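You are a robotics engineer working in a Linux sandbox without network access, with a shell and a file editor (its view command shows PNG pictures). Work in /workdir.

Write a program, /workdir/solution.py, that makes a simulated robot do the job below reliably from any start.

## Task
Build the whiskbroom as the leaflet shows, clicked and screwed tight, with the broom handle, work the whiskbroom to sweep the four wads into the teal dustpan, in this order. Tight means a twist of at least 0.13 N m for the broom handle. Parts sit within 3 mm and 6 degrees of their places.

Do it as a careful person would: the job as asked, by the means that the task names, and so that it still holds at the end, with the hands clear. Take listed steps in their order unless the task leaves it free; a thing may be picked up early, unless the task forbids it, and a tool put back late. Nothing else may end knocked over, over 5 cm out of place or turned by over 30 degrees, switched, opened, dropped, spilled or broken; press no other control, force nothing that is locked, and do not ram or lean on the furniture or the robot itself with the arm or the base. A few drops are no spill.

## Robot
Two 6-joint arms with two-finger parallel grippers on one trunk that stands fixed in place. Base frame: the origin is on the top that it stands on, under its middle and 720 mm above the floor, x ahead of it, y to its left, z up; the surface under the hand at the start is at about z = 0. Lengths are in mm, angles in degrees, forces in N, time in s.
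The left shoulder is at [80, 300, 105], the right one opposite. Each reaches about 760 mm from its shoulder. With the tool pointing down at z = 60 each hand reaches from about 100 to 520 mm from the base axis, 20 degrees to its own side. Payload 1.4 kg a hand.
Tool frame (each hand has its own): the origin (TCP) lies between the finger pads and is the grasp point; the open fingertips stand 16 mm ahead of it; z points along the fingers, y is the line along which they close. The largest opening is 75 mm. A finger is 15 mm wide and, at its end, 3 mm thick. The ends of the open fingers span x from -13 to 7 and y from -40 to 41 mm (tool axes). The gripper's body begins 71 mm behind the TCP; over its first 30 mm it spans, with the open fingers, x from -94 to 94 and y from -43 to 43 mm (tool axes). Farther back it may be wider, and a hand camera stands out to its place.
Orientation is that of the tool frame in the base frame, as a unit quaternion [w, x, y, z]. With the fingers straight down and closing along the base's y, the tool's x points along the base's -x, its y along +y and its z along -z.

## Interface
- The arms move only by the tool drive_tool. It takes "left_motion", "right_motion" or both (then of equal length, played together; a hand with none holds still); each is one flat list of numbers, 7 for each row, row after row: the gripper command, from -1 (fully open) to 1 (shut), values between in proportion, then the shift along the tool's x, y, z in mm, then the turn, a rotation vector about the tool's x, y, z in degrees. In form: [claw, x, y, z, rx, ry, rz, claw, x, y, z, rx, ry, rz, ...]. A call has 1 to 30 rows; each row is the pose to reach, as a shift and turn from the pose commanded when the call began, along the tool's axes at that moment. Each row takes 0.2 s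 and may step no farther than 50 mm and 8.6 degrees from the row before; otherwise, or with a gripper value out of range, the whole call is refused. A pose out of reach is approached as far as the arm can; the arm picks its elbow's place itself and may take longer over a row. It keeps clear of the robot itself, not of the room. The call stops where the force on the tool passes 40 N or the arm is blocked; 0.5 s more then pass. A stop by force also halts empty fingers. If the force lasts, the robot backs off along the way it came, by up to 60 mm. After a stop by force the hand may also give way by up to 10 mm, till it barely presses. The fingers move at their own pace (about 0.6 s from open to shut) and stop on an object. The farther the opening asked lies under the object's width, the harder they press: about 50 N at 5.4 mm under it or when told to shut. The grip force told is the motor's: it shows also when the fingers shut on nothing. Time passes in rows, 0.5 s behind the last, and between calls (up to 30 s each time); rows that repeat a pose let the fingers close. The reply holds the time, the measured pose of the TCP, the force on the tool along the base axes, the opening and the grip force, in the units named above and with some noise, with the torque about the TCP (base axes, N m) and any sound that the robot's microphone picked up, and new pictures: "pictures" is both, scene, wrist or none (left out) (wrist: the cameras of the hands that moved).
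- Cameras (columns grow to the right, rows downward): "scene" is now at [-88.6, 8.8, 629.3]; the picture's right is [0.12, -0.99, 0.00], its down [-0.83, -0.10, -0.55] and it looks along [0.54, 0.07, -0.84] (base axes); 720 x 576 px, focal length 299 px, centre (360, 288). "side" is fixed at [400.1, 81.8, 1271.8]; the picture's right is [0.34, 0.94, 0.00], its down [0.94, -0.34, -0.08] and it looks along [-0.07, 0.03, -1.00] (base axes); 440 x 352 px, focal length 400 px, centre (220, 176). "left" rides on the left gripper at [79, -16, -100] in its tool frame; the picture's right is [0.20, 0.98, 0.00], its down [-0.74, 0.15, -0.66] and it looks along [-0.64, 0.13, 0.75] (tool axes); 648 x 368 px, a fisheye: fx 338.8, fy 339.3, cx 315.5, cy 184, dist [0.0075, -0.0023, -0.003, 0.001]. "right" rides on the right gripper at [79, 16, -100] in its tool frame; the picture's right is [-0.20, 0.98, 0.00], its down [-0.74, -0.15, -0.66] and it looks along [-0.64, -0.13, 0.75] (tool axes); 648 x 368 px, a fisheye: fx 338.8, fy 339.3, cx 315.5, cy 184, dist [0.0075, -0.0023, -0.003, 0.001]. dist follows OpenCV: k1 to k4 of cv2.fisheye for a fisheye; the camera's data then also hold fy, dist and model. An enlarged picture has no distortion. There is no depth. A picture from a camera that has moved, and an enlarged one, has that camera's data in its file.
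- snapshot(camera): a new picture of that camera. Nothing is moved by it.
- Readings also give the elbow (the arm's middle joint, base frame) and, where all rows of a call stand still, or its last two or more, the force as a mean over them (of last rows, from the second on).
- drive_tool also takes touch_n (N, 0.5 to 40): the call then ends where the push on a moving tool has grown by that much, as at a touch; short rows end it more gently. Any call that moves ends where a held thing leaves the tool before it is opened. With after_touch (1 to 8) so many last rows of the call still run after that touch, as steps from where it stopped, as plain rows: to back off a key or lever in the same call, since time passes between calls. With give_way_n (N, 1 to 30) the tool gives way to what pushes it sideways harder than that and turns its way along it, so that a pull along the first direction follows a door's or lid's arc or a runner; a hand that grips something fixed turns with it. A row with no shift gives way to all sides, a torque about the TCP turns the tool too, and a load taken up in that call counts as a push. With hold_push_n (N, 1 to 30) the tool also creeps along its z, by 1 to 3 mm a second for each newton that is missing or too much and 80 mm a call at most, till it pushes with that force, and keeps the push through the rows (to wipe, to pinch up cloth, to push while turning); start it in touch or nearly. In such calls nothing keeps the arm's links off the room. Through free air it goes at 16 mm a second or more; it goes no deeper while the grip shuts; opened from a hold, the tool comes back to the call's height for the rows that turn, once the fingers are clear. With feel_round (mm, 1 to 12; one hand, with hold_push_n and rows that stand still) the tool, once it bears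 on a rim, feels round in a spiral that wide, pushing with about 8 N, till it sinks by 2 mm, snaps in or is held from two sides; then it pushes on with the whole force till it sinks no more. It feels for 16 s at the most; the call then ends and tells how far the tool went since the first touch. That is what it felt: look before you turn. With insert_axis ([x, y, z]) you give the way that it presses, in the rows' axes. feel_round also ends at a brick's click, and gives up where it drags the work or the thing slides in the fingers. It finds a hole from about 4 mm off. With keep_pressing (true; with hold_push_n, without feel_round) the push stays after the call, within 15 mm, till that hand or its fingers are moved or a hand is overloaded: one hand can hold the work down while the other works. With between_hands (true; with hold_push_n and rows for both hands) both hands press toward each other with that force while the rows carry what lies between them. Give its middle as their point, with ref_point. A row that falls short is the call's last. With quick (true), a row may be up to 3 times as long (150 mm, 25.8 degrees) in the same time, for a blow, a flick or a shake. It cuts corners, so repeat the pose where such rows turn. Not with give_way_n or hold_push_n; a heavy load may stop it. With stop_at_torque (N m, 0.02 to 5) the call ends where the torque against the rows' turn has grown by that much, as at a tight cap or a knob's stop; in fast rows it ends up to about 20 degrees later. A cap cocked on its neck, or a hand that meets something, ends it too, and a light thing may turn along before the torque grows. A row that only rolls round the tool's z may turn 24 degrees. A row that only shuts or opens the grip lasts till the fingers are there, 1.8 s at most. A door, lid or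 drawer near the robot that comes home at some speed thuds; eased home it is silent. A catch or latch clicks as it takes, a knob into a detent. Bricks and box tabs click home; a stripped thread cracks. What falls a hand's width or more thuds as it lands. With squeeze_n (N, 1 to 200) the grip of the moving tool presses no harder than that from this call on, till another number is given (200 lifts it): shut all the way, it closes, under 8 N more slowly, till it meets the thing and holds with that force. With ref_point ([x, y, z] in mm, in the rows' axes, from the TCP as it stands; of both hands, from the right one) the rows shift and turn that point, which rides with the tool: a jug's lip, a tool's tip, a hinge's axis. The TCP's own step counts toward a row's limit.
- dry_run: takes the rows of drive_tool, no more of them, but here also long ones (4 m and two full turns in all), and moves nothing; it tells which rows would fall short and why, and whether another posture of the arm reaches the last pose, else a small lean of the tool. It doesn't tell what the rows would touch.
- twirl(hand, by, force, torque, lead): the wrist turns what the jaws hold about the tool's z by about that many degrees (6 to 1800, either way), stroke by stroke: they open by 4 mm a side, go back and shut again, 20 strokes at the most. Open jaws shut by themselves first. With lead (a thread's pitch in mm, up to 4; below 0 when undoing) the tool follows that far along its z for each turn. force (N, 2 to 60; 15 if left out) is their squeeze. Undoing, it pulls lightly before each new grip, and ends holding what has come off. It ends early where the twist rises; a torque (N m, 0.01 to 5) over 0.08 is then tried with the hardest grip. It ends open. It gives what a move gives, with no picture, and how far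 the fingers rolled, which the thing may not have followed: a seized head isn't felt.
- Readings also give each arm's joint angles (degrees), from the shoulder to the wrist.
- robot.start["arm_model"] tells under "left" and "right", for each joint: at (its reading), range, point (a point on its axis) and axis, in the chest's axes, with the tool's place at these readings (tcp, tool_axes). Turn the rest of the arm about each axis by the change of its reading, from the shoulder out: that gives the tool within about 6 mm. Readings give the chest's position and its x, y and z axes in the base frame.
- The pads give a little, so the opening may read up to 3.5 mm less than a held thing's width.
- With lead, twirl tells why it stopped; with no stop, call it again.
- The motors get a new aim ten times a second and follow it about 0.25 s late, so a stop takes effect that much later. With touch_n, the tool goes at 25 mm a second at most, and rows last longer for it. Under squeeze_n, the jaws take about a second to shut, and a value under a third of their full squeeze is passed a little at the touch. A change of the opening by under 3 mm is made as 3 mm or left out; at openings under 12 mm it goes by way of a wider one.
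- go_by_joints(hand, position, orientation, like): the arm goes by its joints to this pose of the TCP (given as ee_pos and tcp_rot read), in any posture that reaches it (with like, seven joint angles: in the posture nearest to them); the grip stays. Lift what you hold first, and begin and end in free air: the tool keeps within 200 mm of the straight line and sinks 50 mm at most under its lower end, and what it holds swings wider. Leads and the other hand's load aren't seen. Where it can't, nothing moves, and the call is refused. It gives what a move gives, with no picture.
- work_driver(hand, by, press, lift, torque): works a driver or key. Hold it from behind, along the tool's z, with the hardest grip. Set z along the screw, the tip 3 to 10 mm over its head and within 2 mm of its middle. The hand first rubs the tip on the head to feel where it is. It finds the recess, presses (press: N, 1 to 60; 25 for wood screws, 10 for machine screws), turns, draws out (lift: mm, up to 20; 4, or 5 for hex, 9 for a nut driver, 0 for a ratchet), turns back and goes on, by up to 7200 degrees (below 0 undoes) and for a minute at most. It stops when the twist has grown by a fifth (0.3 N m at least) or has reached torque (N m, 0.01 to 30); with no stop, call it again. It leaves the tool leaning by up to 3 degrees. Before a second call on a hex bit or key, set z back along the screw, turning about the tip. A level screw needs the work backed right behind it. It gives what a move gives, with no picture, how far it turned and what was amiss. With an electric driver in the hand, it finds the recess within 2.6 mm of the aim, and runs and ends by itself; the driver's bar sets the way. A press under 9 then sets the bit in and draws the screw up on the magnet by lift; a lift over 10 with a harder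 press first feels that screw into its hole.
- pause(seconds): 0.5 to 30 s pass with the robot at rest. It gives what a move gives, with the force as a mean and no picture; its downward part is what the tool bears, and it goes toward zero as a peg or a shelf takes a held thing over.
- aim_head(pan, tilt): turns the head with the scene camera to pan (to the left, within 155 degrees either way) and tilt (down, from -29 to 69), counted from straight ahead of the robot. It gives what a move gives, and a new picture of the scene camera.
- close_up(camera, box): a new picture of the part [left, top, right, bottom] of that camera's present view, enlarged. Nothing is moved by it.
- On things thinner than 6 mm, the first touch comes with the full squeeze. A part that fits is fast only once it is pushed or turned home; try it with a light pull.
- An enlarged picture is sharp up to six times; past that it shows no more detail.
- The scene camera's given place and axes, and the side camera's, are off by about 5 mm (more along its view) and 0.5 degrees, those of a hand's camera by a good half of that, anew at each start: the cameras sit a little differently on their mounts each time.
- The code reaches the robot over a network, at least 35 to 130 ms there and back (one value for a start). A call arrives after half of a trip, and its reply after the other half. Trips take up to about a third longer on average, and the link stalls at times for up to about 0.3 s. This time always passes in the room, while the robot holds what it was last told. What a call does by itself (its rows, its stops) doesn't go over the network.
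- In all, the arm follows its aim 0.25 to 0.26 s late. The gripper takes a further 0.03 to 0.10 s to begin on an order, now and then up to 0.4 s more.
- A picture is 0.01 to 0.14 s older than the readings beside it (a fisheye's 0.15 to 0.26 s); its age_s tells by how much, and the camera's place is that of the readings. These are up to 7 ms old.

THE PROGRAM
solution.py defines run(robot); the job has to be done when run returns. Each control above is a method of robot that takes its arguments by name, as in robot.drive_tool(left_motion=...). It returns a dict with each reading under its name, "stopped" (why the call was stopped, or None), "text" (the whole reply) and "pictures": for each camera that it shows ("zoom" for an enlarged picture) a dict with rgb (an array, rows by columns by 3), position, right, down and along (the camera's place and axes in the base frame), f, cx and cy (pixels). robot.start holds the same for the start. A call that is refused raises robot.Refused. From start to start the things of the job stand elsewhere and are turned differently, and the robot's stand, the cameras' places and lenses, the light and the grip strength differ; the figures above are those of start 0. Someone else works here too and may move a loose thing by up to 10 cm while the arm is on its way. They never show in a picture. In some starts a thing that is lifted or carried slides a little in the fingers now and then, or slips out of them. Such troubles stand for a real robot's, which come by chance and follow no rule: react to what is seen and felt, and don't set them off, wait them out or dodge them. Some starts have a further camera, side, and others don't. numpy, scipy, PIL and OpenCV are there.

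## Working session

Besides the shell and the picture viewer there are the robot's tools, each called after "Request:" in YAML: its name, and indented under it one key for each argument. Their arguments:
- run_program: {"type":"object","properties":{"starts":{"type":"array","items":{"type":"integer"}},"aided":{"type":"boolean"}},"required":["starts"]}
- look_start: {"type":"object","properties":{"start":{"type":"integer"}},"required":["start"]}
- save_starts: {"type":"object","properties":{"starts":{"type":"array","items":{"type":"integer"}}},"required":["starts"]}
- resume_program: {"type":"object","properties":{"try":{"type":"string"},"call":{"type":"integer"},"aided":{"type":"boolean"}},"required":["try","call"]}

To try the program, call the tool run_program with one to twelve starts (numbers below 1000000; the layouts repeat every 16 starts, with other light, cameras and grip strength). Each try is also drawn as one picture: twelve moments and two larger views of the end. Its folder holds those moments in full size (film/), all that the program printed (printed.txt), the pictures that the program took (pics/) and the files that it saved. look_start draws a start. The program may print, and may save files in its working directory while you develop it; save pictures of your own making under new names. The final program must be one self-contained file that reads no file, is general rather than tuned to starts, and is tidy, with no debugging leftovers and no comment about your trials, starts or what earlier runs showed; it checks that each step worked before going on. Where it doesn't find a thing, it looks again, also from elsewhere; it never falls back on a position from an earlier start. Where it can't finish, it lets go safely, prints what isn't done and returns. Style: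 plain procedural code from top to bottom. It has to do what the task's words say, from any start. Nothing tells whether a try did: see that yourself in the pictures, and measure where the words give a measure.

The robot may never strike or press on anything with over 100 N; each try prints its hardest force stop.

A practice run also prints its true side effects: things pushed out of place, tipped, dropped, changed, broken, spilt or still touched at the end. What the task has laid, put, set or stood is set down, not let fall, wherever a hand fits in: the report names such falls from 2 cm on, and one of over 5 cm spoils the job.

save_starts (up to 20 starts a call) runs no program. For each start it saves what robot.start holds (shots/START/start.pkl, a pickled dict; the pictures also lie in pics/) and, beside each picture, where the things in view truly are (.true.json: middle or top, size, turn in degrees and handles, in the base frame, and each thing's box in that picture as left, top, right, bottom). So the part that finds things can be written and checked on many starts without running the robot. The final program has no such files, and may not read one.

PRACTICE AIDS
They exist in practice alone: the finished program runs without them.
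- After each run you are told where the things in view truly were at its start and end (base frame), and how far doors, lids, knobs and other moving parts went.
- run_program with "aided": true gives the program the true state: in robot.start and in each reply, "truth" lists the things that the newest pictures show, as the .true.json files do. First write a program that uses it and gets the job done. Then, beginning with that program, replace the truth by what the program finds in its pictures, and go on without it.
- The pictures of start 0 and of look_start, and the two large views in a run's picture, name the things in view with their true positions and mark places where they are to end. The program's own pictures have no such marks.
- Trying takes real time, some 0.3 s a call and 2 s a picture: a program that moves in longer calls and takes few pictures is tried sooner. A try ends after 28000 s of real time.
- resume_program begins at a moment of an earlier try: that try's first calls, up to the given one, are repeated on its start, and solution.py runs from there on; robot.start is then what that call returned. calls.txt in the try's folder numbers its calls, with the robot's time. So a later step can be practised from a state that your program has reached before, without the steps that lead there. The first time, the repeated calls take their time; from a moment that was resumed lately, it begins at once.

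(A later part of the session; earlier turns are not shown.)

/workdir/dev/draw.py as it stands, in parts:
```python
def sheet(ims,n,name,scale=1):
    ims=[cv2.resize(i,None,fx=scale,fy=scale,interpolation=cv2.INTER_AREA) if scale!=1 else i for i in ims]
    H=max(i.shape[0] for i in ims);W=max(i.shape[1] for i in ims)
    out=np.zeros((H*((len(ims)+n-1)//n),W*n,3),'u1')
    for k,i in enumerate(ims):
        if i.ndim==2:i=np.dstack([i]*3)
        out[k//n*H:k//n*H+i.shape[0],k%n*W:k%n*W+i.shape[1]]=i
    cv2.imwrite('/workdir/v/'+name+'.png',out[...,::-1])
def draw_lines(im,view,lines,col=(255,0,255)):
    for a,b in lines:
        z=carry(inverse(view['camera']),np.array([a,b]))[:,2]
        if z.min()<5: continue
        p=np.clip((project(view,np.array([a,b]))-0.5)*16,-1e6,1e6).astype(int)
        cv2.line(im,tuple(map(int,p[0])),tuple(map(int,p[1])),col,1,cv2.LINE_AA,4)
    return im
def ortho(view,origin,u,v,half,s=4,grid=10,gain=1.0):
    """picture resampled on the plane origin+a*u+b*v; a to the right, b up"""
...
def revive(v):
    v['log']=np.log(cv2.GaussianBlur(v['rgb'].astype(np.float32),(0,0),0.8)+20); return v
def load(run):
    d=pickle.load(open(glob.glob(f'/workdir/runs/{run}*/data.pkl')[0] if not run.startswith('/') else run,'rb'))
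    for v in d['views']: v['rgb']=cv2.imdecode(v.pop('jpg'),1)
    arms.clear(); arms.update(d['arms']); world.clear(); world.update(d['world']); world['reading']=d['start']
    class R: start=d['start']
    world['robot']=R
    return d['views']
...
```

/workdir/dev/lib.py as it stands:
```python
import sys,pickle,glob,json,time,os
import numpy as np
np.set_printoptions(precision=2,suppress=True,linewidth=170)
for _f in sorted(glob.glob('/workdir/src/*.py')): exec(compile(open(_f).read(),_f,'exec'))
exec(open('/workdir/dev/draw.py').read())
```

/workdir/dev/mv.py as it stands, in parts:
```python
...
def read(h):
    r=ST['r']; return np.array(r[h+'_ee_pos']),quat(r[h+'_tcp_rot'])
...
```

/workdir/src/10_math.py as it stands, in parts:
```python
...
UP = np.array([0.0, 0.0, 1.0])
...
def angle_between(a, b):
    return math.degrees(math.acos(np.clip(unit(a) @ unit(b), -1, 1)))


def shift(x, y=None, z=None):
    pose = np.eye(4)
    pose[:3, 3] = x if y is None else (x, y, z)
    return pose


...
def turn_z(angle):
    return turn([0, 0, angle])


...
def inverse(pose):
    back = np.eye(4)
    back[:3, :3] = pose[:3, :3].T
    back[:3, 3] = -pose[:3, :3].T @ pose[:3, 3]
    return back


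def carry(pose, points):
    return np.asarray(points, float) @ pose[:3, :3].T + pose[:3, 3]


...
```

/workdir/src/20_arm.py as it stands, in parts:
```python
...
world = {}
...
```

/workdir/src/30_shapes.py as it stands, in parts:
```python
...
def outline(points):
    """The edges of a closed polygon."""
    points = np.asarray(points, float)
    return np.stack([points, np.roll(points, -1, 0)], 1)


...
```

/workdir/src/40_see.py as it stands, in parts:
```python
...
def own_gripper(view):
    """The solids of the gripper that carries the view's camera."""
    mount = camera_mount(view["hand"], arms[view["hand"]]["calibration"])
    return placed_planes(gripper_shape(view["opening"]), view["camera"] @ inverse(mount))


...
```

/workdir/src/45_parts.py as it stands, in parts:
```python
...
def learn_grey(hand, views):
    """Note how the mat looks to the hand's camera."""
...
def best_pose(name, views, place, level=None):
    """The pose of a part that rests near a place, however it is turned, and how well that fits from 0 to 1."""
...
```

View /workdir/v/a.png

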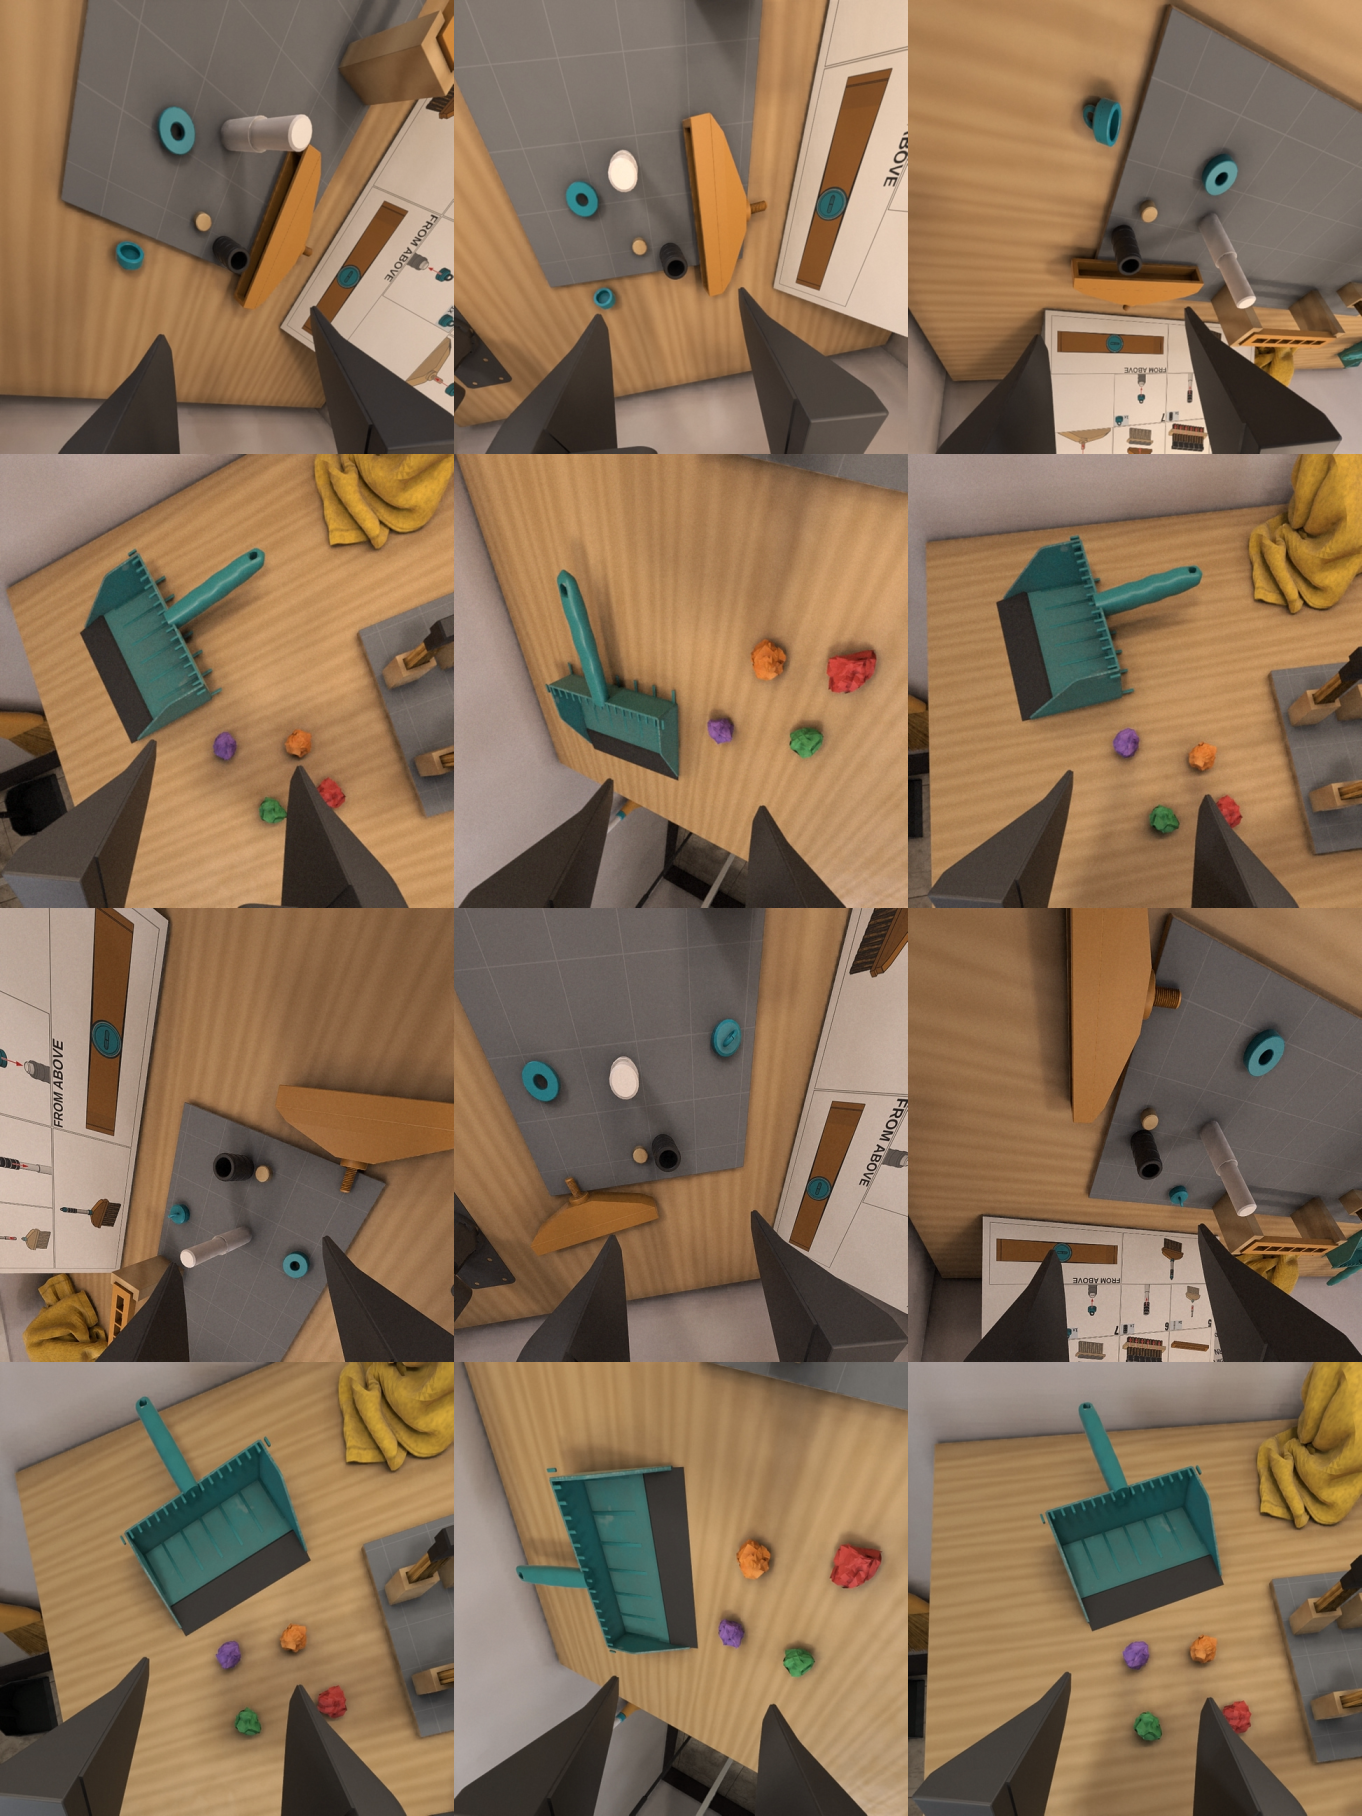

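View /workdir/v/b.png

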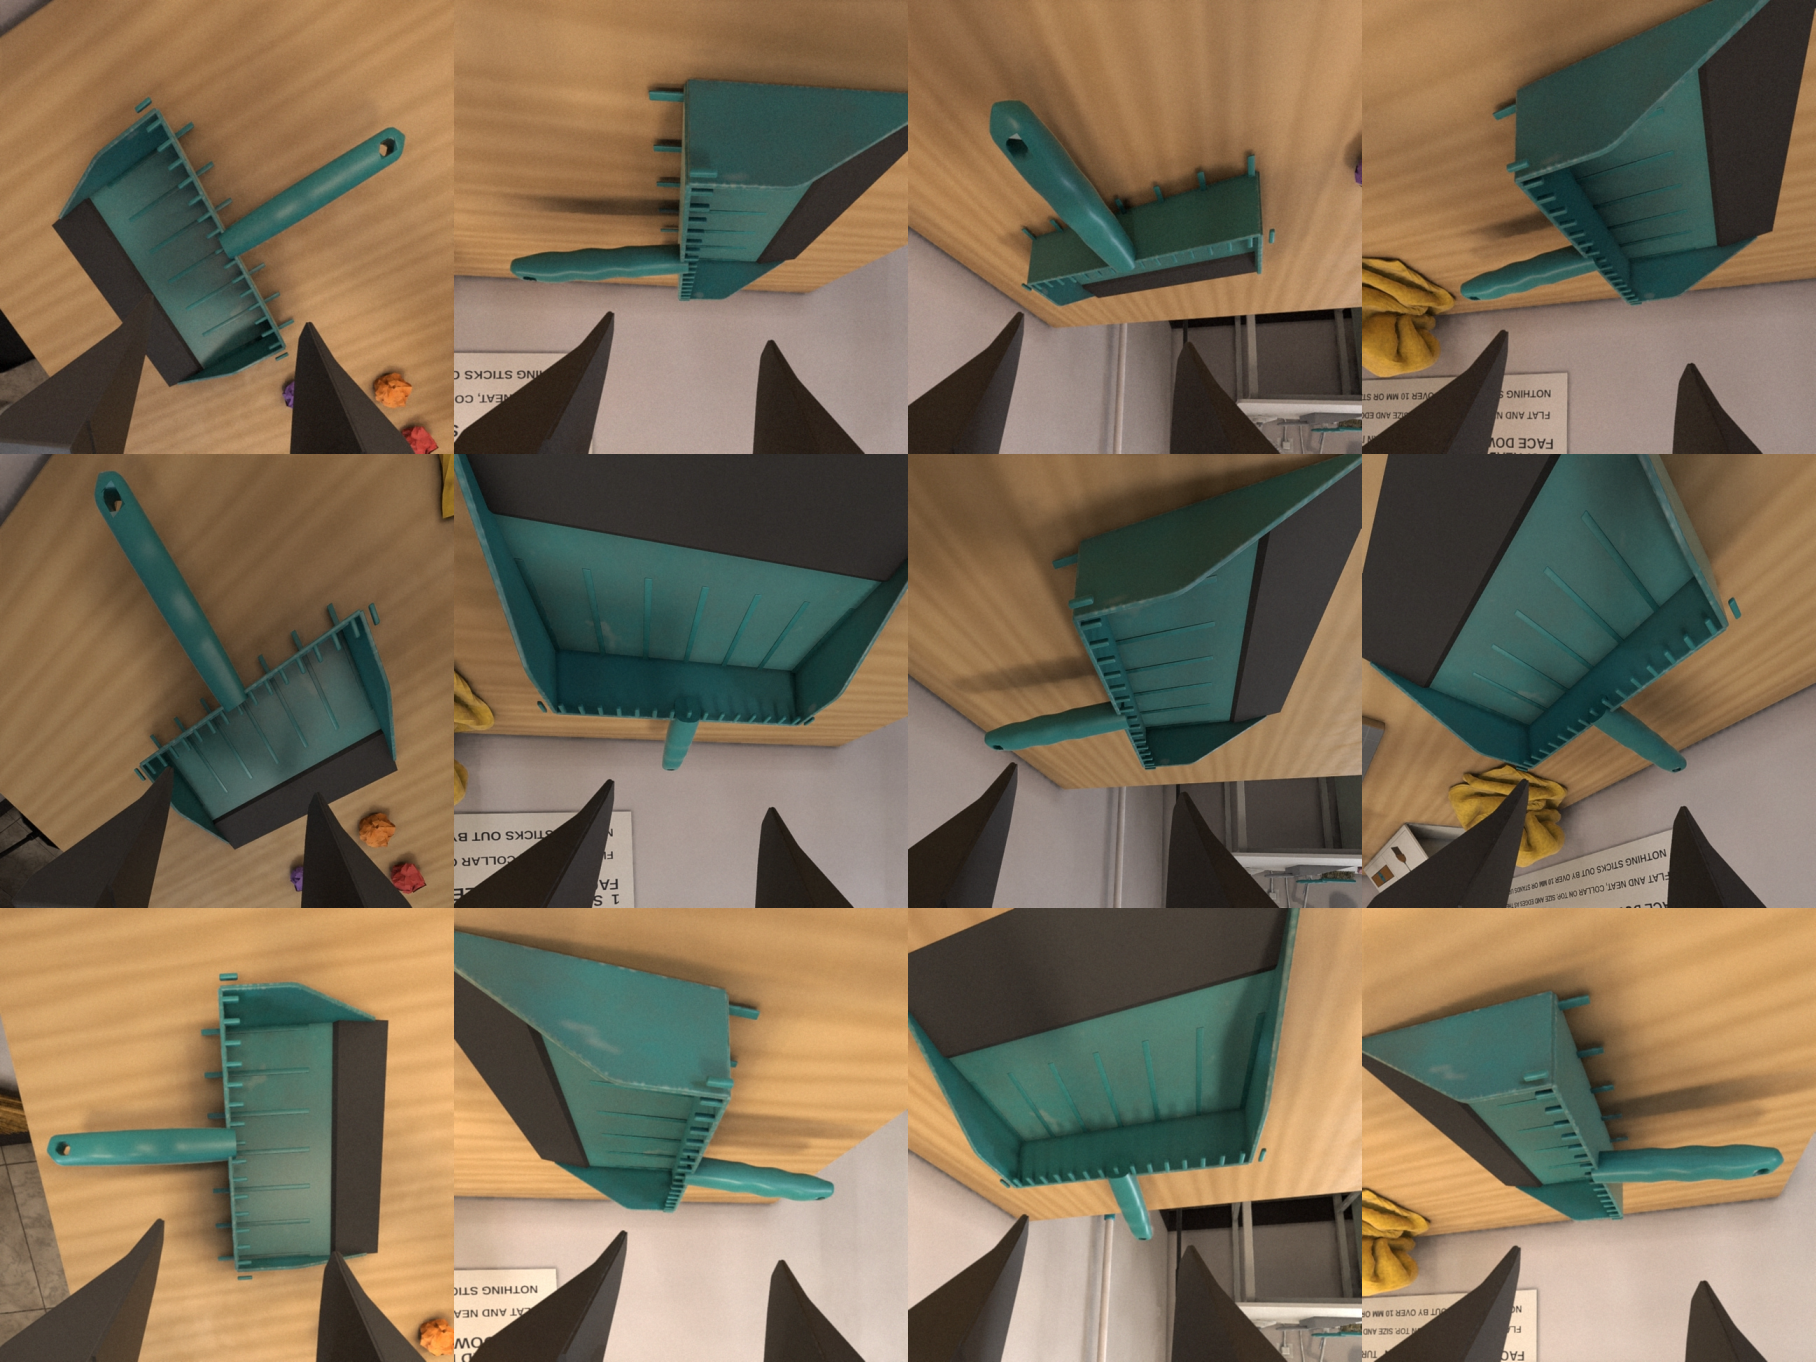

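```bash
cd /workdir && cat > dev/t26.py <<'EOF'
exec(open('dev/lib.py').read())
V=load('015_start6'); T=pickle.load(open('runs/015_start6/data.pkl','rb'))['truth']; b=T['bristle bar']; K=inverse(shift(*b['centre'][:2],0)@turn_z(b['yaw']+90))
t=T['whiskbroom leaflet']; print(t); P=K@shift(*t['centre'][:2],0)@turn_z(t['yaw']+90)
W=[v for v in V if v['hand']=='right']
ims=[ortho(v,carry(P,(-90,-120,0)),P[:3,1],P[:3,0],(130,45),s=3,grid=10) for v in W if v.get('tag')=='parts']
ims+=[ortho(v,carry(P,(-20,-210,130)),P[:3,0],UP,(130,135),s=3,grid=10)[-270*3//3*1:] for v in W if v.get('tag')=='parts'][1:2]
V=load('015_start3'); W=[v for v in V if v.get('tag')=='parts']
for v in W[1:]:
  pass
V=load('009_start10'); vs=[revive(v) for v in V if v.get('tag') in('broom shoulder',)]
for v in vs: v['hands']={'right':own_gripper(v)}
for k in list(world['things']):
    if k not in ('table','mat'): del world['things'][k]
V=load('009_start3'); vs=[revive(v) for v in V if v.get('tag') in('broom shoulder',)]
for v in vs: v['hands']={'right':own_gripper(v)}
learn_grey('right',[v for v in V if v['hand']=='right'][:6])
for k in list(world['things']):
    if k not in ('table','mat'): del world['things'][k]
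pose,q=best_pose('shoulder',vs,np.array([11,-244.])); print(pose,q,angle_between(pose[:3,2],UP))
ims+=[ortho(v,pose[:3,3],pose[:3,1],pose[:3,0],(90,25),s=4.3,grid=5,gain=1.6) for v in vs[1:3]]
sheet(ims,2,'a')
EOF
python3 dev/t26.py
```

```text
{'name': 'whiskbroom leaflet', 'centre': [601.0, -188.0, 133.0], 'size': [420.0, 193.0, 265.0], 'yaw': -91.0, 'tilt': 0, 'foot_top_z': [0.0, 265.0]}
[[  -0.01   -0.09    1.    -28.56]
 [  -0.      1.      0.09 -246.33]
 [  -1.     -0.     -0.01   25.07]
 [   0.      0.      0.      1.  ]] 0.6002701883187438 90.807061197555
```

View /workdir/v/a.png

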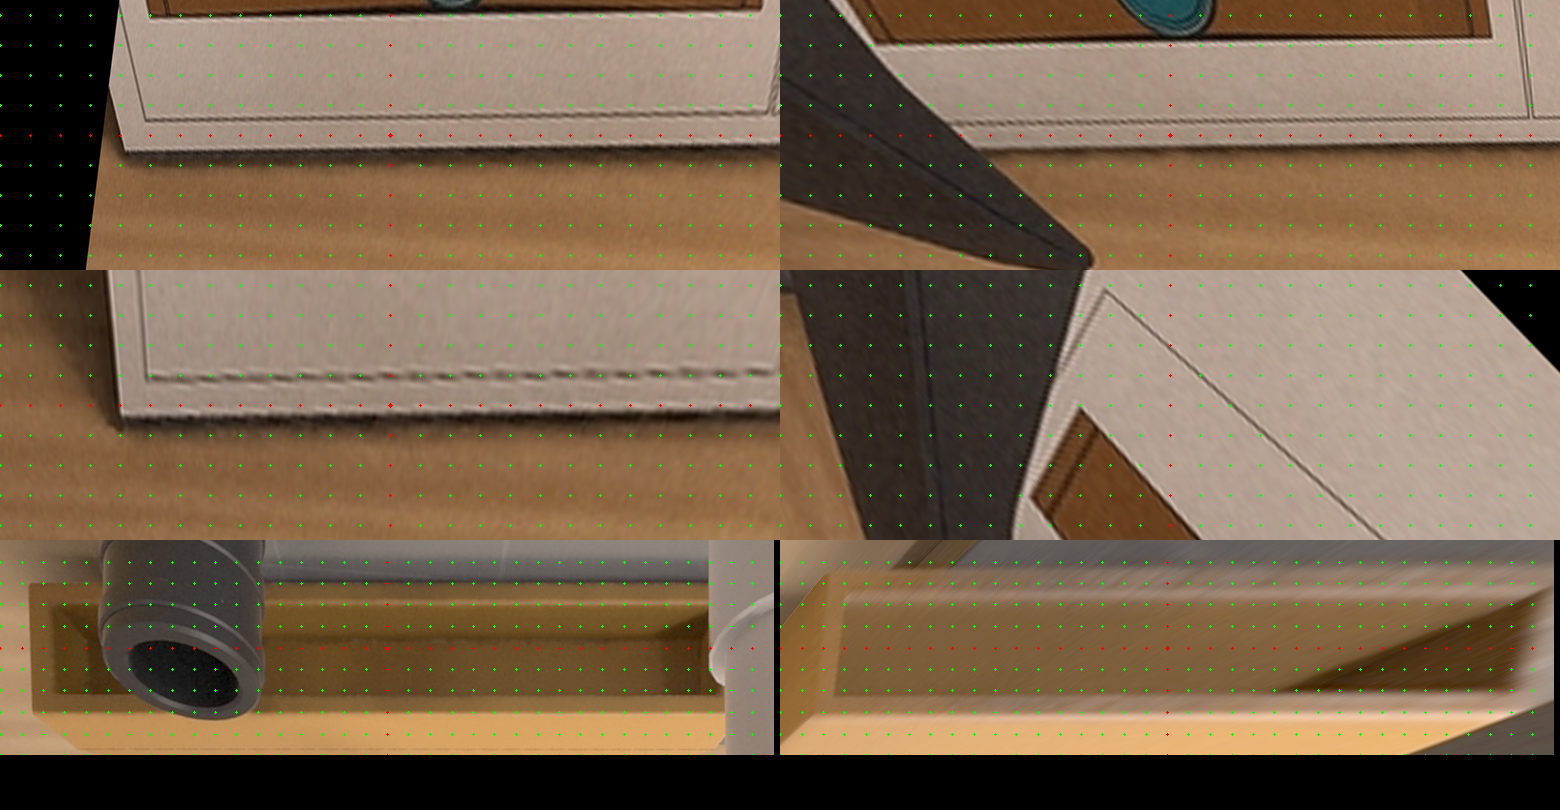

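```bash
cd /workdir && cat > dev/t26.py <<'EOF'
exec(open('dev/lib.py').read())
V=load('015_start6'); T=pickle.load(open('runs/015_start6/data.pkl','rb'))['truth']; b=T['bristle bar']; K=inverse(shift(*b['centre'][:2],0)@turn_z(b['yaw']+90))
t=T['whiskbroom leaflet']; P=K@shift(*t['centre'][:2],0)@turn_z(t['yaw']+90)
W=[v for v in V if v['hand']=='right']; ims=[]
for v in (W[2],W[7],W[8]):
    im=v['rgb'].copy()
    for x,c in ((0,(255,0,0)),(50,(0,255,0)),(96,(0,0,255))):
        draw_lines(im,v,carry(P,outline([(-95,-210,0),(x,-210,265),(x,210,265),(-95,210,0)])),c)
    ims.append(im)
sheet(ims,3,'a',.8)
EOF
python3 dev/t26.py
```

```text
(no output)
```

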